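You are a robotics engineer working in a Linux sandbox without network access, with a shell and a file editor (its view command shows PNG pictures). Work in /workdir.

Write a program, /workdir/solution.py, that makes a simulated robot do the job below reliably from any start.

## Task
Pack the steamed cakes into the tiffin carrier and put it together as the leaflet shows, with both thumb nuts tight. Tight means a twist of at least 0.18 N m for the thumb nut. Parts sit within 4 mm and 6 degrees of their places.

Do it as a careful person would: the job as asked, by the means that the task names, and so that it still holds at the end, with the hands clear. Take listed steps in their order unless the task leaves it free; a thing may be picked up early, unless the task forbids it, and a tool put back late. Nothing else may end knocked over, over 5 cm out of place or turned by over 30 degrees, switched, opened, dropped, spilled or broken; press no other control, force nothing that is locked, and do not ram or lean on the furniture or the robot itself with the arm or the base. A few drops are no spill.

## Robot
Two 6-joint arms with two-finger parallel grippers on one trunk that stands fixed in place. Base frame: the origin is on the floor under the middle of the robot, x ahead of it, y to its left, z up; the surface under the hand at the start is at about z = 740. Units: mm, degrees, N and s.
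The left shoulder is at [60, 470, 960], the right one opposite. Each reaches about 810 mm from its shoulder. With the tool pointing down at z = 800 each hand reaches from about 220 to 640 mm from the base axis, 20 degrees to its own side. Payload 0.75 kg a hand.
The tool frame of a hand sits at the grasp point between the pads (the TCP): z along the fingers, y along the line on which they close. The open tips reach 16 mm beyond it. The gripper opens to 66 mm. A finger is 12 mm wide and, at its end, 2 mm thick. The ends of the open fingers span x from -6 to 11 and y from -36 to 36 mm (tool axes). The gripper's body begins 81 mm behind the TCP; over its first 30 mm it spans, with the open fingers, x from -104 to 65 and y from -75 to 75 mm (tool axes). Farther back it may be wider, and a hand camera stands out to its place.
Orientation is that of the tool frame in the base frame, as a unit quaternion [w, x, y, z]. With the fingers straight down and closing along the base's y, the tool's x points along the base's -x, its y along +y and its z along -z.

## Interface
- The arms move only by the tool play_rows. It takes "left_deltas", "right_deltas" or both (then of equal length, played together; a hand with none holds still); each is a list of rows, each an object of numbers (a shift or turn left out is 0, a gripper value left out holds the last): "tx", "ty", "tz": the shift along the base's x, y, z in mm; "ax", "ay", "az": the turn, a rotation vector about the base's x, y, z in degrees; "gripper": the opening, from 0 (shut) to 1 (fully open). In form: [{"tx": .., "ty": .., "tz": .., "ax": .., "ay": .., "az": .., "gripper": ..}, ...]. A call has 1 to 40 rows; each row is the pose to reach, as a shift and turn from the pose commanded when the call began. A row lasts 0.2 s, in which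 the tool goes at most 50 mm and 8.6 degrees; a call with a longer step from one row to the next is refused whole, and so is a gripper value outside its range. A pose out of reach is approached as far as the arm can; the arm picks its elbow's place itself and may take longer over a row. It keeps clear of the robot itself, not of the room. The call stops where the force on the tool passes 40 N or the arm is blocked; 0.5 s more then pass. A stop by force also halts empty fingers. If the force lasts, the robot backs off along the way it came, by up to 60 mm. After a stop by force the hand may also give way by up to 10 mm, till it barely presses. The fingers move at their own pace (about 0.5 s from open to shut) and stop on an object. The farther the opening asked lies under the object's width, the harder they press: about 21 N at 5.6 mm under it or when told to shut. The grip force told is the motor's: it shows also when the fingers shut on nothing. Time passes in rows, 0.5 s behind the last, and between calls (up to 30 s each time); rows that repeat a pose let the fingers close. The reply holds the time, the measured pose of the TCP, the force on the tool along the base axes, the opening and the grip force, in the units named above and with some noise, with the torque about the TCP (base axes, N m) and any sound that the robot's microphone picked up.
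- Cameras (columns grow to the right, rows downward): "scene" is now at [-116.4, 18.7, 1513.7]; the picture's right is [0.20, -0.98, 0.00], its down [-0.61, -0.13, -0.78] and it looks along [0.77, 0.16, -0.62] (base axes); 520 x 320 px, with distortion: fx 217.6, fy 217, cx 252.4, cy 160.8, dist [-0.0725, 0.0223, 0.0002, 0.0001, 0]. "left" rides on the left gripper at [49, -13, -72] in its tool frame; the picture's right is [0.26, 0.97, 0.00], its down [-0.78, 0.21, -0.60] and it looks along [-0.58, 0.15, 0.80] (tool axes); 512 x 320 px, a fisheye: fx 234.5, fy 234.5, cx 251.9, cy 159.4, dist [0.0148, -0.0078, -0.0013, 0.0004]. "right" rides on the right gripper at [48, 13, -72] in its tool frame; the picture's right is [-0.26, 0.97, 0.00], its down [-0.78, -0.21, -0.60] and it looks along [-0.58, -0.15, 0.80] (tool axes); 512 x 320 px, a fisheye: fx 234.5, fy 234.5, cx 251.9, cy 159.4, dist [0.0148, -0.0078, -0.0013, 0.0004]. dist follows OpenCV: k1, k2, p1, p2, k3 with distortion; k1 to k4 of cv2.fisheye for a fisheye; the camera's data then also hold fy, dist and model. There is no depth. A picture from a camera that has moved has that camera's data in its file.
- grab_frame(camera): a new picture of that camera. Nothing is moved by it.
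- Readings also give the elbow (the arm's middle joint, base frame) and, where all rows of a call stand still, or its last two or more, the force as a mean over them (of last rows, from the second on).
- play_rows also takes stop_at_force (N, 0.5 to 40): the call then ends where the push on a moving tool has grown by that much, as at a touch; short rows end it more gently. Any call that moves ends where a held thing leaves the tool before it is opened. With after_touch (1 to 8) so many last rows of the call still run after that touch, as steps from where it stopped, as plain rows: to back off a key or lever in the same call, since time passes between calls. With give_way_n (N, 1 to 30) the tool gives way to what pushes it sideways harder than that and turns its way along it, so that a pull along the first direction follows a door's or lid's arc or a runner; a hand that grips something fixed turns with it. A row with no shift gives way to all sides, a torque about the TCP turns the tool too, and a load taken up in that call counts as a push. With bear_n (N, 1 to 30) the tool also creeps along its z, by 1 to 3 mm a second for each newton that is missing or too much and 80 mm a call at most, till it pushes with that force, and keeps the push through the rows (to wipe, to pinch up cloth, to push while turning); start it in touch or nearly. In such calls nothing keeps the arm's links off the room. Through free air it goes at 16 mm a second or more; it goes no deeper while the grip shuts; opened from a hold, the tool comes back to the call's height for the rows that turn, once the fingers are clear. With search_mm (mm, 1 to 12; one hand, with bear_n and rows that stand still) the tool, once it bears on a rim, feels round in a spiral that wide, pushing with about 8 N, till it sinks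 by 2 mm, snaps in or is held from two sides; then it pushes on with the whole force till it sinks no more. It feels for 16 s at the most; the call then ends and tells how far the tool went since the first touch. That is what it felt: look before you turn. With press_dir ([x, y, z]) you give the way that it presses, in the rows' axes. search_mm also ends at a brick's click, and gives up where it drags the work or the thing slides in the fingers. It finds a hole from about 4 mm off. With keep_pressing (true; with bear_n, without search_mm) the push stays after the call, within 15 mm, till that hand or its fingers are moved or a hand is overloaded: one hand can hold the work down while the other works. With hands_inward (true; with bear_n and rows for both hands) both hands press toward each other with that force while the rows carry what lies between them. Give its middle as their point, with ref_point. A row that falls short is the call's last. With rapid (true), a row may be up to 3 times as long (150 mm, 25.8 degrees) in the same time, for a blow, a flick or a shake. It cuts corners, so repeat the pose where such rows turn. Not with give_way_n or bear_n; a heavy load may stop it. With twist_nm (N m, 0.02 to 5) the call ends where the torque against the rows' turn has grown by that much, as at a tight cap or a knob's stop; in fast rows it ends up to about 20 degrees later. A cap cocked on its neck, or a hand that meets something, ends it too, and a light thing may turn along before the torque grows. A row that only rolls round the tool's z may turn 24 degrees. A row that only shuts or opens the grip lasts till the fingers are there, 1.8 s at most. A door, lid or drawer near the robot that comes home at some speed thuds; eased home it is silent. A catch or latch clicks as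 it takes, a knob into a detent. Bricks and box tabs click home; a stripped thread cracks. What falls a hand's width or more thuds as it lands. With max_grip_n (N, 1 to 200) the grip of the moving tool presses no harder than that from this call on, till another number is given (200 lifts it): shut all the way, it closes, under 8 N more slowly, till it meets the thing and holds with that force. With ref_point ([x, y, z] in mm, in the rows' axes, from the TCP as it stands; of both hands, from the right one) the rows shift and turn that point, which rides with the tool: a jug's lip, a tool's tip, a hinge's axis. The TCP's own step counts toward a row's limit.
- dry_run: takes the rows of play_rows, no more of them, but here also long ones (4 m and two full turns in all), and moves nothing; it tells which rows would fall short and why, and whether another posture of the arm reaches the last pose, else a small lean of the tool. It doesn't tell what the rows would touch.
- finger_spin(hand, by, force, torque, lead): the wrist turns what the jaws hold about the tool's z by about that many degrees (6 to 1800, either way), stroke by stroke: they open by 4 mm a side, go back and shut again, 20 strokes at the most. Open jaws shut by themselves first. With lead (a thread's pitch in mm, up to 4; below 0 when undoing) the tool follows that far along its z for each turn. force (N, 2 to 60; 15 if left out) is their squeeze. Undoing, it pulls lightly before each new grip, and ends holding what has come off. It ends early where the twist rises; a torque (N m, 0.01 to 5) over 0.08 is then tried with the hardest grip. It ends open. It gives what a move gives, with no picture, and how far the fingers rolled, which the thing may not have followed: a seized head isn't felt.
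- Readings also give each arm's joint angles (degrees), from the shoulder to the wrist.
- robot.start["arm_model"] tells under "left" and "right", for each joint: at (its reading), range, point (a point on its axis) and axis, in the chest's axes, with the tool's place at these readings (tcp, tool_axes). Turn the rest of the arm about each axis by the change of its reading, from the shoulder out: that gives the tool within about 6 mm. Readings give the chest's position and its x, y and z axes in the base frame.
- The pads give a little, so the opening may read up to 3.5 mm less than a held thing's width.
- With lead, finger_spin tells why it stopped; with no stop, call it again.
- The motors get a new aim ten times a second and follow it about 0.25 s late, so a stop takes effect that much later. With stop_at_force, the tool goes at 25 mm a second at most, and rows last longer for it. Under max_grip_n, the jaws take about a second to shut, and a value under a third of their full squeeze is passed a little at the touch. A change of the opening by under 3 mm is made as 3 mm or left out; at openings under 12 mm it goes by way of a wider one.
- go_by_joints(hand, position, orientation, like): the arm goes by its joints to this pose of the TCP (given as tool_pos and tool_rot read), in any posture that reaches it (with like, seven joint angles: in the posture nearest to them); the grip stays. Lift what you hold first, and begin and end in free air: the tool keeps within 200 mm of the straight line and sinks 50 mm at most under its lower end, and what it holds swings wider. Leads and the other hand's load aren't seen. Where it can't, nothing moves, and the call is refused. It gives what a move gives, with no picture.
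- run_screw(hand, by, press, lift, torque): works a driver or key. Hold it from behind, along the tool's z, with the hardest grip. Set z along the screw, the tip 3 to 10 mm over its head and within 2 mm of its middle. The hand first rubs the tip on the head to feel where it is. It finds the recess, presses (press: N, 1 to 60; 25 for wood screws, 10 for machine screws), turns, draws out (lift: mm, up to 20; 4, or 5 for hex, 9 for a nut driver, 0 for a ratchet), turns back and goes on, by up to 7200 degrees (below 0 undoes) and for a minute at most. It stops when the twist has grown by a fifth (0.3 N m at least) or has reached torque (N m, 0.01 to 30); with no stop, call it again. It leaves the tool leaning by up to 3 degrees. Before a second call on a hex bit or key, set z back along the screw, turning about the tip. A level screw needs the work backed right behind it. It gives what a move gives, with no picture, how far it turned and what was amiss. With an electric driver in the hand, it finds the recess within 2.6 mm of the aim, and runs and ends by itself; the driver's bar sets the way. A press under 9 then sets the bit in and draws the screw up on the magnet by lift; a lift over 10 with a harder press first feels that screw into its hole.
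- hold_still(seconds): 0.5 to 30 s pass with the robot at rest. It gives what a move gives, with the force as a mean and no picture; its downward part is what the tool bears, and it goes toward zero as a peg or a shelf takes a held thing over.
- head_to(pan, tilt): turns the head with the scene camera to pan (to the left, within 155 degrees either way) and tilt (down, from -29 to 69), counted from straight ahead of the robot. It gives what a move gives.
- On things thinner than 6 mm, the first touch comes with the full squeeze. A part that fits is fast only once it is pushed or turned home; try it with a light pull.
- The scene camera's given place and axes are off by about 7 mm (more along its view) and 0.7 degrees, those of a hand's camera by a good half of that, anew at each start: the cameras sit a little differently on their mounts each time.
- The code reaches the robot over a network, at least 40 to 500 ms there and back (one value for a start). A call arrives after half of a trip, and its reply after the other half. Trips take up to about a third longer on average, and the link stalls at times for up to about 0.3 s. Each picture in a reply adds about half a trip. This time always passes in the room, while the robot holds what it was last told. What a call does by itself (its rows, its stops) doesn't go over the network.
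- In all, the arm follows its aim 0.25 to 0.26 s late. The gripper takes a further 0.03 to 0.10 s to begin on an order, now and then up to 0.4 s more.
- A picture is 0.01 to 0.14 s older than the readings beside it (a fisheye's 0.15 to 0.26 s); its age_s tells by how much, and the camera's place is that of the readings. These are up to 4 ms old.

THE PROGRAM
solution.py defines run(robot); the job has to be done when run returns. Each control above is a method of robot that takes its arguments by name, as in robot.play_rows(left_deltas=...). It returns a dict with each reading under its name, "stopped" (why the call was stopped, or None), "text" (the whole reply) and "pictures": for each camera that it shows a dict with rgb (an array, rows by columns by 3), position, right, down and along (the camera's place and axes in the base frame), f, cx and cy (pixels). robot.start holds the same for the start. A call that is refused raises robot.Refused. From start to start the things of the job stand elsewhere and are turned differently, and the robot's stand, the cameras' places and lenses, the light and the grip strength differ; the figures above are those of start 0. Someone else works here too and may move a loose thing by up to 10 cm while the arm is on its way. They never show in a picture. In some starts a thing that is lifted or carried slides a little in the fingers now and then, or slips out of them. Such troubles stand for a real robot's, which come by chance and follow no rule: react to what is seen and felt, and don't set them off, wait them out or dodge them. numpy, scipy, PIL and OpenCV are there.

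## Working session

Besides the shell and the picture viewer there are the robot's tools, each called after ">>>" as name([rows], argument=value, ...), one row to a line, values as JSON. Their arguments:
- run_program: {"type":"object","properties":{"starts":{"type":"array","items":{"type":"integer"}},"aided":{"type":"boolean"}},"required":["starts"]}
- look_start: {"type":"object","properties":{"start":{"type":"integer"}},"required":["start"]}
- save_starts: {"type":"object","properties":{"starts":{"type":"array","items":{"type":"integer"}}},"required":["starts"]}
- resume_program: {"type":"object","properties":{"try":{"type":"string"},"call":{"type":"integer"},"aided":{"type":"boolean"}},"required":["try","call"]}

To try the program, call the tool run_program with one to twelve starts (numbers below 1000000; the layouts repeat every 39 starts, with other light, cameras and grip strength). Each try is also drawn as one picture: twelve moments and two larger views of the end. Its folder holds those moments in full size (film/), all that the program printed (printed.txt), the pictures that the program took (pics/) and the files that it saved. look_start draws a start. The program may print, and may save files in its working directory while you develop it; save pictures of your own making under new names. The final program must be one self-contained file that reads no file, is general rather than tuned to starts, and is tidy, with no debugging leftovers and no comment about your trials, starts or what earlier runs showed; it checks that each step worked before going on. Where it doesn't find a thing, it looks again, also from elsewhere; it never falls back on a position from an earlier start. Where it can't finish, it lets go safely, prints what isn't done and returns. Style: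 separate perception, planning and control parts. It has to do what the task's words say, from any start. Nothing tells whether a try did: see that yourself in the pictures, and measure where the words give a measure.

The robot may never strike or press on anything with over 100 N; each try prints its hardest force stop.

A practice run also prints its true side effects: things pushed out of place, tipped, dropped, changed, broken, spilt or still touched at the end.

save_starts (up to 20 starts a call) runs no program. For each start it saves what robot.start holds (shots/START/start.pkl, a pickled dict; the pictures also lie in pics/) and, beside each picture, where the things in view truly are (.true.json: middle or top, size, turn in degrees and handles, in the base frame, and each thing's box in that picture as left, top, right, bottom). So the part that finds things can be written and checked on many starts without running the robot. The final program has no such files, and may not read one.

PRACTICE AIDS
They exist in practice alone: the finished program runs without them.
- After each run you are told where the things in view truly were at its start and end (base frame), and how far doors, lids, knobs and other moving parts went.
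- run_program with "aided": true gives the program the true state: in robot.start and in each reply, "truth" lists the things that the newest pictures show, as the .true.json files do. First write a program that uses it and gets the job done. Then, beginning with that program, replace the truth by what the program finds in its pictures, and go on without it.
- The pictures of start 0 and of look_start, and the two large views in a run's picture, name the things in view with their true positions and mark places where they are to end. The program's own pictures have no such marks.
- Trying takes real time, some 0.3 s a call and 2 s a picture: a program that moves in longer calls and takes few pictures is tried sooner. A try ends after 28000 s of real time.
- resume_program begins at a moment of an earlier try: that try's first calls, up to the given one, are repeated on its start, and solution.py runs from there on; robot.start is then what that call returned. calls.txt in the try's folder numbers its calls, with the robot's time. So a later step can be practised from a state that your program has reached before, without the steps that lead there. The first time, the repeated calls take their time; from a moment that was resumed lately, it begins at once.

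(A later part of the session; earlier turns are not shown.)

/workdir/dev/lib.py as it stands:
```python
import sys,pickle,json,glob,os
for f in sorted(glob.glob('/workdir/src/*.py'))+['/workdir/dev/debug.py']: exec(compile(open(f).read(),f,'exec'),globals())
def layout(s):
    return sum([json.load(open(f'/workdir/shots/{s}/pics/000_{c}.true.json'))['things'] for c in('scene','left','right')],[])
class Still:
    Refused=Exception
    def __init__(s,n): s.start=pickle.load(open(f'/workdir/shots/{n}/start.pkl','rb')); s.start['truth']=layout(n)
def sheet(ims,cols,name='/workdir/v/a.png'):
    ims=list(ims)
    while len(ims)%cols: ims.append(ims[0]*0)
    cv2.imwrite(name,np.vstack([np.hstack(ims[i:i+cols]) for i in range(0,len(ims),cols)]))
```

```bash
cd /workdir; sed -n 520,570p src/i_skills.py; cat src/f_scene.py
```

```text
                nutting.tighten()
            return True

        for k in (1, 0, 1):
            self.persist(functools.partial(attempt, self.fitted[k - 2], seats[k]), 4)

    def bring_near(self, pan):
        """Slides the frame to where the wrist can turn upright over both rods, clearing the way first."""
        fixed, plan = [], None

        def attempt():
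            nonlocal plan
            held = next((arm.held for arm in self.rig.arms if arm.held), None)
            if held is None or plan is None:
                plan = self.planner.site(fixed)
            site, blockers, ground = plan
            if held:
                self.advance(held, keep_out=ground)
            elif norm(step_between(self.scene.frame.pose, site)) < 1:
                return True
            elif not blockers:
                self.hands.haul(pan, site)
                fixed.clear()
            elif self.planner.transfer(blockers[0], keep_out=ground):
                self.advance(blockers[0], keep_out=ground)
            else:
                fixed.append(blockers[0])
            return False

        self.persist(attempt, 24)

    def finish(self):
        for arm in self.rig.arms:
            self.hands.leave(arm)


def run(robot):
    job = Job(robot)
    steps = list(job.steps())
    for index, (words, step) in enumerate(steps):
        try:
            step()
        except Exception as trouble:    # whatever it is, the hands still have to let go
            print(f"Stopped: {trouble}. Not done: " + "; ".join(words for words, _ in steps[index:]) + ".")
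            break
    else:
        print("The carrier is packed and put together, and both thumb nuts are tight.")
    job.finish()


class Finder:
    """Finds things anywhere in one picture, among the colours that the known things do not explain."""

    TELLS = {"frame": ["wood"], "cover": ["cover"], "handle": ["knob"], "nut": ["brass", "tipped brass"],
             **{kind: ["enamel"] for kind in PANS}, **{kind: [kind] for kind in CAKES}}
    # By family: the height of what shows best, its least area, and how far off its middle may seem.
    MARKS = {"frame": (BASE_TOP, 4000, 60), "pan": (PAN_HEIGHT, 2500, 36), "cover": (PLATE, 3000, 36),
             "handle": (55, 400, 18), "cake": (31, 120, 10), "nut": (10, 100, 8)}
    FLOORS = {"pan": (PLATE, 48), "cover": (PLATE, 80), "frame": (BASE_TOP, 85)}    # height and radius

    def __init__(self, scene, view):
        self.scene, self.view, self.eye = scene, view, view.pose[:3, 3]
        self.explain()

    def explain(self):
        """Works out how far off the known things are in each pixel, and how badly they suit its colour."""
        view, size = self.view, self.view.free.shape[::-1]
        pixels = view.grid[::2, ::2]
        depth, _, material = cast(self.scene.things, self.eye, view.rays(pixels.reshape(-1, 2) + 0.5))
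        self.depth, material = (
            cv2.resize(np.float32(values).reshape(pixels.shape[:2]), size, interpolation=cv2.INTER_NEAREST)
            for values in (np.minimum(depth, 2000), material))
        self.unexplained = np.full(view.free.shape, MISFIT, np.float32)
        for index in np.unique(material).astype(int):
            near = cv2.dilate(np.uint8(material == index), np.ones((3, 3), np.uint8)) > 0
            self.unexplained[near] = np.minimum(self.unexplained, view.misfit(index))[near]

    def patches(self, thing):
        """The middle pixels of the largest unexplained patches of the thing's colour."""
        misfit = np.min([self.view.misfit(MATERIAL[name]) for name in self.TELLS[thing.kind]], 0)
        mask = (misfit < 5) & (misfit < self.unexplained - 2) & (self.depth < 600) & self.view.shows(self.view.grid)
        mask = cv2.morphologyEx(np.uint8(mask), cv2.MORPH_OPEN, np.ones((3, 3)))
        count, labels, _, middles = cv2.connectedComponentsWithStats(mask)
        areas = np.bincount(labels.ravel(), (self.depth.ravel() / self.view.focal[0]) ** 2, count)
        least = self.MARKS[thing.family][1]
        return [middles[k] for k in np.argsort(-areas) if k and least < areas[k] < 22 * least][:4]

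    def lead(self, thing):
        """What shows best of a thing and its riders."""
        broad = [rider for rider in self.scene.group(thing) if rider.family in ("pan", "cover")]
        return max(broad, key=lambda rider: rider.place[2], default=thing)

    def guesses(self, thing, pixel):
        """Poses in which the thing could rest behind that pixel."""
        lead = self.lead(thing)
        mark = self.MARKS[lead.family][0] + lead.place[2] - thing.place[2]
        if not thing.small:
            x, y, _ = self.view.on_plane(pixel, BOARD_Z + mark)
            standing = [flat_pose(x, y, self.scene.ground([x, y, 0]), yaw) for yaw in range(-180, 0, 10)]
            lying = about(2, np.arange(0, 360, 10)) @ about(0, 92.5) if thing.family == "handle" else ()
            return standing + [self.rested(thing, rotation, pixel, mark) for rotation in lying]
        floors = list(self.floors(pixel, mark))
        near_step = floors or abs(self.scene.inset(self.view.on_plane(pixel, BOARD_Z + mark))) < 24
        tilts = {"cake": (80, 20), "nut": (90, 20, 48)}[thing.family][:3 if near_step else 1]
        turns = [np.eye(3), about(1, 180)] + [about(2, a) @ about(1, t) for t in tilts for a in range(0, 360, 30)]
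        return [self.rested(thing, rotation, pixel, mark, max(floors, default=None)) for rotation in turns]

    def floors(self, pixel, mark):
        """The heights of the parts on which a small thing behind that pixel could lie."""
        for other in self.scene.things:
            if other.family in self.FLOORS:
                height, radius = self.FLOORS[other.family]
                floor = other.place[2] + height
                if norm(self.view.on_plane(pixel, floor + mark)[:2] - other.place[:2]) < radius:
                    yield floor

    def rested(self, thing, rotation, pixel, mark, floor=None):
        """The thing so turned, resting on a floor or the ground, with the mark on its axis behind the pixel."""
        at = pose((0, 0, floor or BOARD_Z), rotation)
        for _ in range(3):
            at = shifted(at, self.view.on_plane(pixel, apply(at, mark * UP)[2]) - apply(at, mark * UP))
            points = apply(at, SKINS[thing.kind])
            at = raised(at, ((floor or self.scene.ground(points)) - points[:, 2]).max())
        return at

    def threaded(self, thing):
        """Poses in which a thing that was last over the rods could hang on them."""
        if not self.scene.on_rods(thing, 70):
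            return []
        frame = self.scene.frame.pose
        x = np.sign(apply(inverse(frame), thing.place)[0]) * SPAN * thing.small
        caught = THREAD_END - (PAN_HEIGHT - PLATE) * (thing.family == "pan") + 10 * thing.small
        return [frame @ pose((x, 0, z)) for z in (LEVELS[thing.kind], caught)]

    def surface(self, thing):
        """Points of the thing and its riders that face the camera, their materials, and the pixels each stands for."""
        outline = self.view.project(apply(thing.pose, SKINS[thing.kind][::7]))
        low, high = outline.min(0) - 2, outline.max(0) + 2
        step = np.sqrt(np.prod(high - low) / 600)
        rays = self.view.rays(np.stack(np.meshgrid(*map(np.arange, low, high, (step, step))), -1).reshape(-1, 2))
        depth, _, material = cast(self.scene.group(thing), self.eye, rays)
        hit = np.isfinite(depth)
        return self.eye + depth[hit, None] * rays[hit], material[hit], step ** 2

    def compare(self, points, materials):
        """For each point: whether it would show, its misfit, and by how much that is the better one."""
        pixels = self.view.project(points)
        shown = self.view.shows(pixels) & (norm(points - self.eye, axis=-1) < self.view.sample(pixels, self.depth) + 12)
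        misfit = self.view.misfit_at(pixels, materials)
        return shown, misfit, shown * (self.view.sample(pixels, self.unexplained) - misfit)

    def slide(self, thing, at):
        """The best pose beside a guess, and its score."""
        thing.local = at
        points, materials, area = self.surface(thing)
        reach = self.MARKS[thing.family][2]
        steps = np.linspace(-reach, reach, 7 if reach < 20 else 13)
        shifts = np.array(list(itertools.product(steps, steps, [0])))
        scores = area * self.compare(points + shifts[:, None], materials)[2].sum(1)
        return scores.max() * (1 if tilt_of(at) < 1 else 0.93), shifted(at, shifts[scores.argmax()])

    def proofs(self, thing):
        """The materials that have to show; pans differ only by the colour of their walls."""
        alike = thing.family == "pan" and sum(other.family == "pan" for other in self.scene.missing) > 1
        return [thing.kind] if alike else self.TELLS[self.lead(thing).kind]

    def vet(self, thing, at, hanging):
        """Fits the thing from a guess; gives the fit, undone, and a score that is 0 if it does not convince."""
        loose = tilt_of(at) > 1
        spread = thing.spread(3, 2, 10, 10) if loose else thing.spread(3 if thing.small else 6, yaw=5)
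        self.scene.belief.put(thing, at, thing.spread(2, 4, 4, 2) if hanging else spread)
        group = self.scene.group(thing)
        fit = Fit(self.scene.belief, self.view, self.scene.things + group, group).search().refine()
        count, share = fit.support(*group)
        points, materials, area = self.surface(thing)
        shown, misfit, gain = self.compare(points, materials)
        own = shown & np.isin(materials, [MATERIAL[name] for name in self.proofs(thing)])
        least_share, least_gain = (0.68, 2.5) if thing.small else (0.55, 1.5)
        good = (count >= 14 and share > least_share and shown.mean() > (0.3 if hanging else 0.5)
                and area * own.sum() > 25 and np.median(misfit[own]) < 4 and gain[shown].mean() > least_gain
                and apply(inverse(self.scene.board.pose), thing.place)[1] < BOARD_HALF[1] + 35)
        fit.undo()
        return (area * gain.sum() * (0.93 if loose else 1) * share ** 0.5 if good else 0), fit

    def candidates(self, thing):
        """Groups of likely poses, and whether the thing hangs on the rods in them."""
        yield self.threaded(thing), True
        for pixel in self.patches(self.lead(thing)):
            slid = sorted((self.slide(thing, at) for at in self.guesses(thing, pixel)), key=lambda entry: -entry[0])
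            best = slid[:4 if thing.kind in TIPPED_SOLIDS else 2]
            yield [at for score, at in best if score > 0.75 * abs(best[0][0])], False

    def find(self, thing):
        """Tells whether the thing, which is not among the known ones, was found."""
        last = thing.local
        for poses, hanging in self.candidates(thing):
            vetted = (self.vet(thing, at, hanging) for at in poses)
            score, fit = max(vetted, key=lambda entry: entry[0], default=(0, None))
            if score:
                fit.keep()
                self.scene.accept(thing)
                if not thing.small:
                    self.scene.forget_within(thing)
                self.explain()
                return True
        thing.local = last
        return False


class Scene:
    """The things on the table, and the looks that keep their poses up to date."""

    KINDS = ("board", "table", "frame", "cover") + PANS + ("handle",) + 2 * CAKES + 2 * ("nut",)

    def __init__(self, rig):
        self.rig, self.belief = rig, rig.belief
        self.stock = [self.belief.add(Thing(kind), np.zeros(6)) for kind in self.KINDS]
        self.board, self.table, self.frame = self.stock[:3]
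        self.table.parent = self.board
        self.gains, self.seen = {}, {}

    @property
    def things(self):
        return [thing for thing in self.stock if thing.found]

    @property
    def missing(self):
        return [thing for thing in self.stock if not thing.found and thing.parent is None]

    def group(self, thing):
        return [other for other in self.stock if other.rides_on(thing)]

    def accept(self, thing):
        for member in self.group(thing):
            member.found = True

    def forget(self, thing):
        self.belief.put(thing, thing.pose, np.zeros(6))
        for member in self.group(thing):
            member.found = False

    def forget_within(self, large):
        """Forgets the small things that seemed to lie where a large one stands: they may be parts of it."""
        covered = apply(large.pose, SKINS[large.kind])[:, :2]
        for thing in self.things:
            if thing.small and thing.parent is None and norm(covered - thing.place[:2], axis=1).min() < 6:
                self.forget(thing)

    def inset(self, points):
        """How far inside the board's outline the points lie."""
        return (BOARD_HALF - np.abs(apply(inverse(self.board.pose), points)[..., :2])).min(-1)

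    def ground(self, points):
        return np.where(self.inset(points) > 0, BOARD_Z, TABLE_Z)

    def on_rods(self, thing, above=3):
        """Whether a part of the carrier is over its place, and at most that far above the tips of the rods."""
        x, y, z = apply(inverse(self.frame.pose), thing.place)
        over = thing.kind in LEVELS and np.hypot(abs(x) - SPAN * thing.small, y) < 12
        return over and BASE_TOP - 5 < z < ROD_TOP + above

    def find_board(self, picture):
        """Finds the dark board on the wooden table in a picture of the scene camera."""
        view = View(picture, Node(camera_pose(picture)))
        edge = np.linspace(-0.95, 0.95, 20)
        border = np.array([p for s in SIDES for t in edge for p in ((t, s), (s, t))])
        rings = [np.c_[border * BOARD_HALF + (np.abs(border) == 1) * border * off, np.zeros(len(border))]
                 for off in (14, -10, -50)]
        middles = np.array(list(itertools.product(range(340, 660, 7), range(-150, 500, 7), [BOARD_Z])))
        best = (-np.inf, None)
        for yaw in NOMINAL_YAW + np.arange(-12, 13, 2):
            outside, inside, within = (view.sample(view.project(middles[:, None] + ring @ about(2, yaw).T), view.warmth)
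                                       for ring in rings)
            scores = (np.clip(outside - inside, 0, 0.1) - np.clip(-within - 0.07, 0, 0.2)).mean(1)
            best = max(best, (scores.max(), flat_pose(*middles[scores.argmax()], yaw)), key=lambda entry: entry[0])
        if best[0] > 0.02:
            self.belief.put(self.board, best[1], self.board.spread(14, yaw=1.5))
            self.accept(self.board)
        return self.board.found

    def find_mount(self, arm, picture):
        """Places a hand's camera on its mount by the outlines of the fingers."""
        arm.hand.solids = gripper_solids(arm.gap)
        Fit(self.belief, View(picture, arm.camera), [arm.hand], [arm.hand]).search().refine().keep()

    def hand_view(self, arm, picture=None):
        picture = picture or self.rig.picture(arm.name)
        arm.linkage.read = camera_pose(picture) @ inverse(arm.told_mount)
        view = View(picture, arm.camera)
        view.hide([apply(arm.pose, solid.samples[0]) for solid in gripper_solids(arm.gap)], 4)
        self.balance(view, arm.name)
        return view

    def balance(self, view, name):
        """Scales the colours so that the work board is of its usual grey."""
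        pixels = view.grid[4::8, 4::8].reshape(-1, 2)
        pixels = pixels[view.shows(pixels)]
        material = cast(self.things, view.pose[:3, 3], view.rays(pixels))[2]
        colours = view.sample(pixels[material == MATERIAL["board"]], view.raw)
        colours = colours[np.ptp(colours, axis=1) < 0.3 * colours.max(1)]
        if len(colours) > 60:
            self.gains[name] = 80 / np.maximum(np.median(colours, 0), 20)
        view.image = view.raw * np.float32(self.gains.get(name, 0.8))

    def look(self, arm, *focus, picture=None):
        """Corrects the belief by a picture of that hand; tells whether the things in focus showed."""
        return self.correct(self.hand_view(arm, picture), focus)

    def correct(self, view, focus):
        for thing in self.things[2:]:
            if thing.parent is None:
                self.belief.loosen(thing, thing.spread(0.25, yaw=0.15))
            elif thing.parent is self.frame and not thing.small:
                home = flat_pose(0, 0, LEVELS[thing.kind], 180 * round(yaw_of(thing.local) / 180))
                self.belief.relax(thing, home, thing.spread(1, 0.6, 1, 0.6), 0.85)
        self.register(view, [thing for thing in self.things if thing is not self.table
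                             and not any(map(thing.rides_on, focus))])
        for thing in focus:
            self.track(view, thing, focus)
        for thing in self.things[2:]:
            absent = thing.parent is None and self.in_sight(thing) and not self.shows(thing)
            if absent and (thing in focus or self.belied(thing)):
                self.find_again(view, thing)
        if self.missing:
            finder = Finder(self, view)
            for thing in self.missing:
                finder.find(thing)
        return all(map(self.shows, focus))

    def inspect(self, arm, thing):
        """A close look that also questions which way up a small thing lies; tells whether the thing showed."""
        view = self.hand_view(arm)
        shown = self.correct(view, [thing])
        unsteady = thing.small and (1 < tilt_of(thing.pose) < 172 or self.inset(thing.place) < 15)
        if thing.parent is None and (unsteady or thing.hold == "leg") and self.seen[thing][0] < np.inf:
            self.find_again(view, thing)
        oblique = abs(unit(thing.place - view.pose[:3, 3]) @ thing.pose[:3, 2]) < 0.97
        if thing.family == "nut" and abs(thing.pose[2, 2]) > 0.95 and oblique:
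            top = apply(thing.pose, (NUT_HEIGHT + COLLAR * thing.held) * UP)
            self.question(view, thing, [pose(top, about(1, 180 * (thing.pose[2, 2] > 0)))], "hole")
        if thing.parent is None and thing.family in ("pan", "cover") and self.evidence(view, thing, "steel")[0] < 0.55:
            self.question(view, thing, thing.pose @ pose(rotation=about(2, np.arange(15, 180, 15))), "steel")
        glimpsed = thing.family == "cake" and self.seen[thing][0] < 55     # too little to tell it from wood
        return (shown or self.shows(thing)) and not glimpsed

    def evidence(self, view, thing, material, at=None):
        """Fits the thing from its pose or another; gives the share of a material's edges that show, and the fit."""
        before = self.belief.saved()
        if at is not None:
            spread = thing.spread(1.5, 1.5, 2) if thing.held else thing.spread(3, yaw=6)
            self.belief.put(thing, thing.local @ inverse(thing.pose) @ at, spread, thing.parent)
        fit = Fit(self.belief, view, self.things, [thing]).search().refine()
        self.belief.restore(before)
        found = fit.good[(fit.edges["material"] == MATERIAL[material]).any(1)]
        return found.sum() / max(len(found), 15), fit

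    def question(self, view, thing, rivals, material):
        """Takes on a rival pose if it suits the edges of a telling material better.

        The lugs tell how a round part is turned, and the hole which way up a nut stands.
        """
        share, fit = max((self.evidence(view, thing, material, at) for at in rivals), key=lambda entry: entry[0])
        if share > self.evidence(view, thing, material)[0] + 0.2 and fit.support(thing)[1] > 0.6:
            fit.keep()
            self.seen[thing] = fit.support(thing)

    def register(self, view, firm):
        """Fits the camera to the things that are where they were."""
        self.seen = {}
        for _ in range(3):
            if not firm:
                return
            fit = self.fit_camera(view, firm)
            self.seen.update({thing: fit.support(thing) for thing in firm})
            good = [thing for thing in firm if self.seen[thing][1] >= 0.4]
            if all(thing in good or self.seen[thing][0] < 6 for thing in firm):
                fit.keep()
                return
            fit.undo()
            firm = good

    def fit_camera(self, view, firm):
        """Where most edges are missed, the hand may be farther from its readings than they allow for."""
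        fit = Fit(self.belief, view, self.things, firm).search().refine()
        count, share = fit.support(*firm)
        if count > 150 and share < 0.5:
            fit.undo()
            self.belief.loosen(view.camera.parent, [3, 3, 3, 1, 1, 1])
            wider = Fit(self.belief, view, self.things, firm).search().refine()
            if wider.support(*firm)[1] > share + 0.15:
                return wider
            fit.set(fit.x)
        return fit

    def track(self, view, thing, focus):
        """Fits one thing, with those that ride on it, near where it is thought to be."""
        group = [member for member in self.group(thing) if member is thing or member not in focus]
        easily_mistaken = thing.parent is self.frame if thing.family == "nut" else thing.small and bool(thing.parent)
        for wider in (0,) if easily_mistaken else (0, 1):
            before = self.belief.saved()
            self.belief.loosen(thing, wider * (thing.spread(5, 5, 8, 8) if thing.parent else thing.spread(8, yaw=6)))
            fit = Fit(self.belief, view, self.things, group)
            fit = fit.refine(slack=4) if thing.held and thing.family == "cake" else fit.search().refine()
            self.seen[thing] = fit.support(*group)
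            if self.shows(thing):
                fit.keep()
                return
            self.belief.restore(before)
            if not self.in_sight(thing):
                return

    def find_again(self, view, thing):
        """Looks all over the picture for a thing that is not where it was; it is left there if that fails."""
        before = self.belief.saved()
        self.forget(thing)
        if Finder(self, view).find(thing):
            self.seen[thing] = (np.inf, 1)
        else:
            self.belief.restore(before)
            self.accept(thing)

    def shows(self, thing):
        """Whether the last picture bore the thing out; a cake's outline is vague in the fingers and in a pan."""
        count, share = self.seen.get(thing, (0, 0))
        vague = thing.family == "cake" and thing.parent is not None
        return count >= 12 and share > (0.33 if vague else 0.4 if count > 150 and thing is self.frame else 0.5)

    def in_sight(self, thing):
        """Whether enough of the thing lay in the last picture to tell it from others."""
        return self.seen.get(thing, (0, 0))[0] > (80 if thing is self.frame else 20)

    def belied(self, thing):
        """Whether the last picture should have shown the thing well, and did not."""
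        count, share = self.seen.get(thing, (0, 0))
        return count > 30 and share < (0.3 if self.in_sight(thing) else 0.15)
```

View /workdir/runs/033_start1029/film.png

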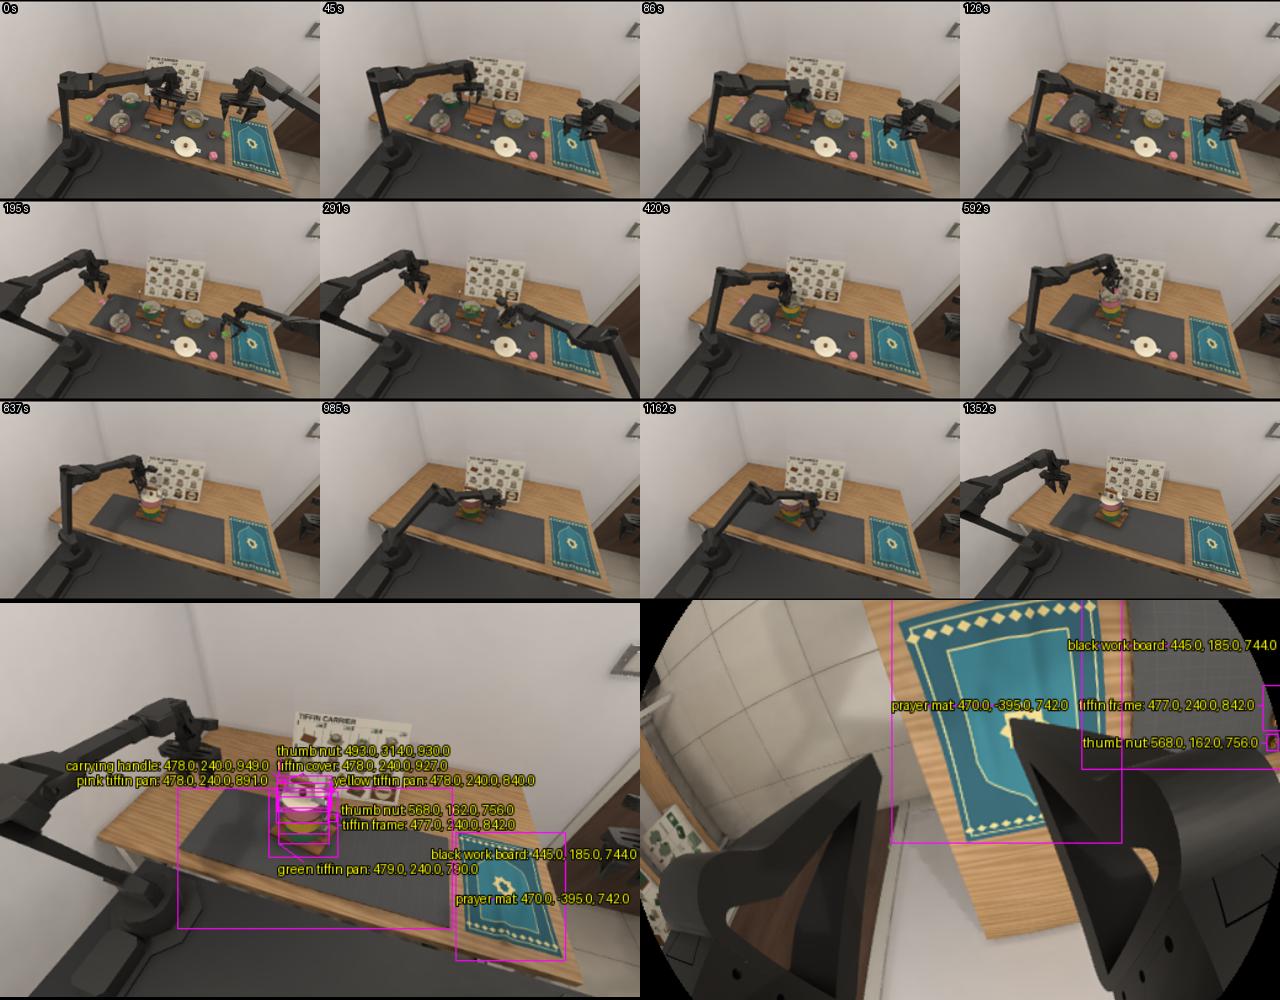

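```bash
cd /workdir; cut -c1-170 runs/033_start1029/calls.txt | tail -150; ls runs/033_start1029/pics | tail -60
```

```text
508 1026.6 s grab_frame
509 1034.9 s play_rows
510 1035.1 s grab_frame
511 1042.0 s play_rows
512 1042.0 s grab_frame
513 1045.0 s play_rows
514 1045.1 s grab_frame
515 1048.1 s play_rows
516 1048.2 s grab_frame
517 1059.5 s play_rows
518 1059.5 s grab_frame
519 1062.9 s play_rows
520 1064.1 s play_rows
521 1065.8 s play_rows
522 1065.9 s grab_frame
523 1079.5 s play_rows
524 1079.6 s grab_frame
525 1081.9 s play_rows
526 1083.7 s play_rows
527 1084.9 s play_rows
528 1086.9 s play_rows
529 1086.9 s grab_frame
530 1090.8 s play_rows
531 1090.9 s grab_frame
532 1103.8 s play_rows
533 1103.9 s grab_frame
534 1107.0 s play_rows
535 1108.2 s play_rows
536 1109.4 s play_rows
537 1110.5 s play_rows
538 1112.3 s play_rows
539 1112.4 s grab_frame
540 1124.9 s play_rows
541 1125.0 s grab_frame
542 1127.3 s play_rows
543 1128.5 s play_rows
544 1129.7 s play_rows
545 1131.7 s play_rows
546 1131.8 s grab_frame
547 1151.7 s play_rows
548 1154.2 s play_rows
549 1154.3 s grab_frame
550 1156.8 s play_rows
551 1158.0 s play_rows
552 1159.2 s play_rows
553 1160.6 s play_rows
554 1162.3 s play_rows
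555 1162.4 s grab_frame
556 1175.2 s play_rows
557 1178.8 s play_rows
558 1178.9 s grab_frame
559 1181.1 s play_rows
560 1182.3 s play_rows
561 1183.3 s play_rows
562 1185.3 s play_rows
563 1185.4 s grab_frame
564 1190.7 s play_rows
565 1190.8 s grab_frame
566 1194.2 s play_rows
567 1195.3 s play_rows
568 1197.0 s play_rows
569 1198.9 s play_rows
570 1199.1 s grab_frame
571 1205.1 s play_rows
572 1205.1 s grab_frame
573 1207.4 s play_rows
574 1207.5 s grab_frame
575 1209.3 s play_rows
576 1209.4 s grab_frame
577 1211.0 s play_rows
578 1212.2 s play_rows
579 1220.8 s play_rows
580 1223.6 s play_rows
581 1223.7 s grab_frame
582 1225.3 s play_rows
583 1227.3 s play_rows
584 1228.6 s play_rows
585 1228.7 s grab_frame
586 1231.9 s play_rows
587 1232.0 s grab_frame
588 1236.7 s play_rows
589 1236.8 s grab_frame
590 1240.3 s play_rows
591 1240.4 s grab_frame
592 1244.3 s play_rows
593 1244.4 s grab_frame
594 1247.2 s play_rows
595 1247.3 s grab_frame
596 1250.5 s play_rows
597 1250.6 s grab_frame
598 1252.2 s play_rows
599 1252.3 s grab_frame
600 1255.9 s play_rows
601 1256.0 s grab_frame
602 1258.5 s play_rows
603 1258.6 s grab_frame
604 1261.1 s play_rows
605 1261.2 s grab_frame
606 1262.9 s play_rows
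607 1263.0 s grab_frame
608 1265.4 s play_rows
609 1265.5 s grab_frame
610 1268.2 s play_rows
611 1268.2 s grab_frame
612 1274.2 s play_rows
613 1274.3 s grab_frame
614 1276.1 s play_rows
615 1276.2 s grab_frame
616 1278.5 s play_rows
617 1278.6 s grab_frame
618 1283.2 s play_rows
619 1283.3 s grab_frame
620 1286.7 s play_rows
621 1286.7 s grab_frame
622 1294.1 s play_rows
623 1294.1 s grab_frame
624 1296.2 s play_rows
625 1296.3 s grab_frame
626 1304.1 s play_rows
627 1304.2 s grab_frame
628 1305.9 s play_rows
629 1306.0 s grab_frame
630 1307.9 s play_rows
631 1308.0 s grab_frame
632 1314.4 s play_rows
633 1314.4 s grab_frame
634 1318.7 s play_rows
635 1318.8 s grab_frame
636 1321.4 s play_rows
637 1321.4 s grab_frame
638 1323.8 s play_rows
639 1323.8 s grab_frame
640 1325.3 s play_rows
641 1325.4 s grab_frame
642 1328.7 s play_rows
643 1328.8 s grab_frame
644 1331.3 s play_rows
645 1331.4 s grab_frame
646 1334.7 s play_rows
647 1334.7 s grab_frame
648 1336.2 s play_rows
649 1336.3 s grab_frame
650 1339.5 s play_rows
651 1339.5 s grab_frame
652 1341.3 s play_rows
653 1341.4 s grab_frame
654 1343.9 s play_rows
655 1344.0 s grab_frame
656 1350.6 s play_rows
657 1352.2 s play_rows
652_left.json
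652_left.png
654_left.json
654_left.png
656_left.json
656_left.png
658_left.json
658_left.png
660_left.json
660_left.png
662_left.json
662_left.png
664_left.json
664_left.png
666_left.json
666_left.png
668_left.json
668_left.png
670_left.json
670_left.png
672_left.json
672_left.png
674_left.json
674_left.png
676_left.json
676_left.png
679_left.json
679_left.png
681_left.json
681_left.png
683_left.json
683_left.png
685_left.json
685_left.png
687_left.json
687_left.png
689_left.json
689_left.png
691_left.json
691_left.png
693_left.json
693_left.png
695_left.json
695_left.png
697_left.json
697_left.png
699_left.json
699_left.png
701_left.json
701_left.png
703_left.json
703_left.png
705_left.json
705_left.png
707_left.json
707_left.png
709_left.json
709_left.png
711_left.json
711_left.png
```

```bash
cd /workdir; ls runs/033_start1029/pics | grep png | tr '\n' ' '; echo; cut -c1-170 runs/033_start1029/calls.txt | sed -n 400,510p | tr '\n' ';'; cat dev/fake.py
```

```text
000_left.png 000_right.png 000_scene.png 003_left.png 006_left.png 008_right.png 011_right.png 013_right.png 016_right.png 018_right.png 021_right.png 023_left.png 026_right.png 028_left.png 031_left.png 034_left.png 039_left.png 041_left.png 044_left.png 049_left.png 054_left.png 056_left.png 060_left.png 062_left.png 067_left.png 070_left.png 072_left.png 074_left.png 077_left.png 079_left.png 084_left.png 086_left.png 089_left.png 095_left.png 097_left.png 100_left.png 102_left.png 106_left.png 110_right.png 112_right.png 118_right.png 122_right.png 127_right.png 133_left.png 138_left.png 142_left.png 144_left.png 146_left.png 150_left.png 154_right.png 160_right.png 163_right.png 168_right.png 173_left.png 177_left.png 179_left.png 181_left.png 186_left.png 190_left.png 192_left.png 195_left.png 198_left.png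 205_left.png 207_left.png 212_left.png 215_left.png 219_left.png 221_left.png 223_left.png 225_left.png 232_left.png 235_right.png 239_right.png 242_right.png 247_right.png 250_left.png 257_left.png 259_left.png 261_left.png 263_left.png 267_left.png 269_left.png 274_left.png 276_left.png 278_left.png 283_left.png 287_left.png 289_left.png 292_left.png 294_left.png 296_left.png 303_left.png 305_left.png 310_left.png 312_left.png 316_left.png 319_left.png 321_left.png 323_left.png 327_left.png 329_left.png 331_left.png 337_left.png 340_left.png 345_left.png 347_left.png 351_left.png 353_left.png 355_left.png 357_left.png 361_left.png 364_left.png 368_left.png 370_left.png 372_left.png 377_left.png 381_left.png 384_left.png 386_left.png 390_left.png 393_left.png 395_left.png 401_left.png 403_left.png 406_left.png 408_left.png 412_left.png 414_left.png 416_left.png 422_left.png 427_left.png 429_left.png 452_left.png 473_left.png 495_left.png 517_left.png 538_left.png 543_left.png 548_left.png 550_left.png 559_left.png 561_left.png 564_left.png 566_left.png 568_left.png 570_left.png 574_left.png 576_left.png 581_left.png 583_left.png 586_left.png 592_left.png 594_left.png 599_left.png 602_left.png 609_left.png 612_left.png 617_left.png 619_left.png 624_left.png 626_left.png 628_left.png 630_left.png 636_left.png 640_left.png 642_left.png 644_left.png 646_left.png 648_left.png 650_left.png 652_left.png 654_left.png 656_left.png 658_left.png 660_left.png 662_left.png 664_left.png 666_left.png 668_left.png 670_left.png 672_left.png 674_left.png 676_left.png 679_left.png 681_left.png 683_left.png 685_left.png 687_left.png 689_left.png 691_left.png 693_left.png 695_left.png 697_left.png 699_left.png 701_left.png 703_left.png 705_left.png 707_left.png 709_left.png 711_left.png 
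400 836.2 s play_rows;401 837.4 s play_rows;402 839.5 s play_rows;403 841.1 s play_rows;404 841.2 s grab_frame;405 843.3 s play_rows;406 844.5 s play_rows;407 846.6 s play_rows;408 847.8 s play_rows;409 849.2 s play_rows;410 850.4 s play_rows;411 852.2 s play_rows;412 853.4 s play_rows;413 854.7 s play_rows;414 855.7 s play_rows;415 857.9 s play_rows;416 859.1 s play_rows;417 860.5 s play_rows;418 861.6 s play_rows;419 863.8 s play_rows;420 864.8 s play_rows;421 866.2 s play_rows;422 867.4 s play_rows;423 869.5 s play_rows;424 870.8 s play_rows;425 870.8 s grab_frame;426 872.8 s play_rows;427 874.0 s play_rows;428 876.2 s play_rows;429 877.4 s play_rows;430 878.8 s play_rows;431 880.0 s play_rows;432 882.2 s play_rows;433 883.4 s play_rows;434 884.8 s play_rows;435 885.9 s play_rows;436 888.1 s play_rows;437 889.1 s play_rows;438 890.5 s play_rows;439 891.7 s play_rows;440 893.9 s play_rows;441 895.0 s play_rows;442 896.4 s play_rows;443 897.6 s play_rows;444 899.8 s play_rows;445 901.2 s play_rows;446 901.2 s grab_frame;447 903.2 s play_rows;448 904.4 s play_rows;449 906.6 s play_rows;450 907.6 s play_rows;451 909.0 s play_rows;452 910.1 s play_rows;453 912.4 s play_rows;454 913.5 s play_rows;455 914.9 s play_rows;456 916.1 s play_rows;457 918.3 s play_rows;458 919.8 s play_rows;459 921.2 s play_rows;460 922.4 s play_rows;461 924.5 s play_rows;462 925.8 s play_rows;463 927.1 s play_rows;464 928.3 s play_rows;465 930.5 s play_rows;466 931.9 s play_rows;467 932.0 s grab_frame;468 934.1 s play_rows;469 935.3 s play_rows;470 937.4 s play_rows;471 938.6 s play_rows;472 940.0 s play_rows;473 941.2 s play_rows;474 943.4 s play_rows;475 944.6 s play_rows;476 946.0 s play_rows;477 947.1 s play_rows;478 949.3 s play_rows;479 950.3 s play_rows;480 951.7 s play_rows;481 952.9 s play_rows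;482 955.0 s play_rows;483 956.2 s play_rows;484 957.6 s play_rows;485 958.8 s play_rows;486 961.0 s play_rows;487 962.2 s play_rows;488 962.3 s grab_frame;489 964.3 s play_rows;490 965.5 s play_rows;491 966.9 s play_rows;492 968.1 s play_rows;493 968.1 s grab_frame;494 970.6 s play_rows;495 972.6 s play_rows;496 985.0 s play_rows;497 985.1 s grab_frame;498 995.0 s play_rows;499 995.1 s grab_frame;500 1000.7 s play_rows;501 1002.5 s play_rows;502 1004.3 s play_rows;503 1005.5 s play_rows;504 1006.9 s play_rows;505 1008.9 s play_rows;506 1023.1 s play_rows;507 1026.5 s play_rows;508 1026.6 s grab_frame;509 1034.9 s play_rows;510 1035.1 s grab_frame;# offline test of the planner with a kinematic robot and perfect perception
from lib import *
import lib, traceback
lib.DRAW=False
class Fake:
    class Refused(Exception): pass
    def __init__(s,n):
        s.start=Still(n).start; s.t=0; s.n=0; s.truth=None; s.reply={}
        s.chain={k:Chain(np.add(s.start['chest position'],s.start['arm_model'][k]['point'][1])) for k in('left','right')}
        s.at={k:s.chain[k].tool(np.delete(s.start[k+'_joint angles'],2)) for k in s.chain}; s.gap={k:66 for k in s.chain}
    def answer(s):
        r=dict(stopped=None,time_s=s.t,text='')
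        for k in s.chain:
            q=s.chain[k].joints(s.at[k]); q=q+s.arms[k].sag(q+s.arms[k].sag(q)); at=s.chain[k].tool(q); x=Rotation.from_matrix(at[:3,:3]).as_quat()
            r.update({k+'_joint angles':np.insert(q,2,0),k+'_tool_pos':at[:3,3],k+'_tool_rot':[x[3],*x[:3]],k+'_finger_gap':s.gap[k]})
        return r
    def play_rows(s,left_deltas=None,right_deltas=None,**o):
        k='left' if left_deltas else 'right'; rows=left_deltas or right_deltas; a=prev=s.at[k]; s.n+=1
        assert 0<len(rows)<=40
        for r in rows:
            p=moved(a,np.array([r.get(x,0) for x in('tx','ty','tz','ax','ay','az')])); d=step_between(prev,p)
            roll=norm(d[:3])<1e-6 and abs(abs(unit(d[3:])@p[:3,2])-1)<1e-4
            if norm(d[:3])>50 or norm(d[3:])>(24 if roll else 8.6): raise s.Refused(f'step {d}')
            q=s.chain[k].joints(p)
            if s.chain[k].slack(q).min()<-4: log('    SLACK',k,q)
            prev=p
            if 'gripper' in r: s.gap[k]=r['gripper']*66 or s.width
        s.at[k]=prev; s.t+=.2*len(rows)+.8
        return s.answer()
def setup(n):
    R=Fake(n); job=Job(R); sc=job.scene; used=[]; R.arms={a.name:a for a in job.rig.arms}; R.at={k:a.command(a.aim) for k,a in R.arms.items()}
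    for t in sc.stock:
        if t.kind=='table': continue
        x=next(x for x in layout(n) if KIND(x['name'])==t.kind and x['centre'] not in used); used.append(x['centre'])
        c=np.array(x['centre'],float)
        if t.kind=='board': at=flat_pose(c[0],c[1],749,x['yaw'])
        else:
            rot=about(2,x['yaw'])
            if x['tilt']>5 and t.small:
                l=apply(inverse(sc.board.pose),c); k=np.argmax(np.abs(l[:2])-BOARD_HALF); out=sc.board.pose[:3,k]*np.sign(l[k])
                rot=turn(np.cross(UP,out)*x['tilt'])
            at=pose(c,rot)@pose((0,0,-SKINS[t.kind][:,2].max()/2))
            if x['tilt']<=5: at[2,3]=sc.ground(at[:3,3])
        if t.family==os.environ.get('FLIP') and x['tilt']<=5: at=at@pose((0,0,SKINS[t.kind][:,2].max()),about(1,180))
        job.rig.belief.put(t,at,np.zeros(6)); sc.accept(t)
    job.find_things=lambda: job.hands.survey()
    def look(arm,*f,**k): R.t+=.8; sc.seen={t:(100,1) for t in f}; return True
    sc.look=look; sc.inspect=look
    tk=job.hands.take
    def take(arm,thing,*a): g=GRIPS[thing.family]; R.width=(g.least+g.most)/2; return tk(arm,thing,*a)
    job.hands.take=take
    def down(self): self.nut.local=self.seat.local; log('   stroke',self.arm.linkage.joints)
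    Nutting.run_down=Nutting.tighten=down
    return R,job
if __name__=='__main__':
    lib.print=lambda *a,**k: __import__('builtins').print(*a,**k) if lib.LOUD or k else None
    args=[a for a in sys.argv[1:] if a!='-v']; lib.LOUD='-v' in sys.argv
    for n in map(int,args) if args else range(39):
        t0=time.time(); R,job=setup(n); HIST.clear()
        try:
            for words,step in job.steps(): log(words); step()
            job.finish(); res='ok'
        except Trouble as e: res=f'FAIL {words}: {e}'
        print(n,res,f'robot {R.t:.0f}s cpu {time.time()-t0:.0f}s',' '.join(HIST),flush=True)
```

```bash
cd /workdir; cat > /tmp/mont.py <<'E'
import sys, cv2, numpy as np, glob
d=sys.argv[1]; out=sys.argv[2]; cols=int(sys.argv[3]); ims=[]
for n in sys.argv[4:]:
    f=glob.glob(f'{d}/pics/{int(n):03d}_*.png')[0]; im=cv2.imread(f); cv2.putText(im,n,(5,20),0,0.7,(0,255,255),2); ims.append(cv2.resize(im,(512,320)))
while len(ims)%cols: ims.append(ims[0]*0)
cv2.imwrite(out,np.vstack([np.hstack(ims[i:i+cols]) for i in range(0,len(ims),cols)]))
E
python3 /tmp/mont.py runs/033_start1029 v/m1.png 3 543 548 550 559 561 564 566 568 570 574 576 581
python3 /tmp/mont.py runs/033_start1029 v/m2.png 3 583 586 592 594 599 602 609 612 617 619 624 626 
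python3 /tmp/mont.py runs/033_start1029 v/m3.png 3 628 630 636 640 642 644 646 648 650 652 654 656
```

```text
(no output)
```

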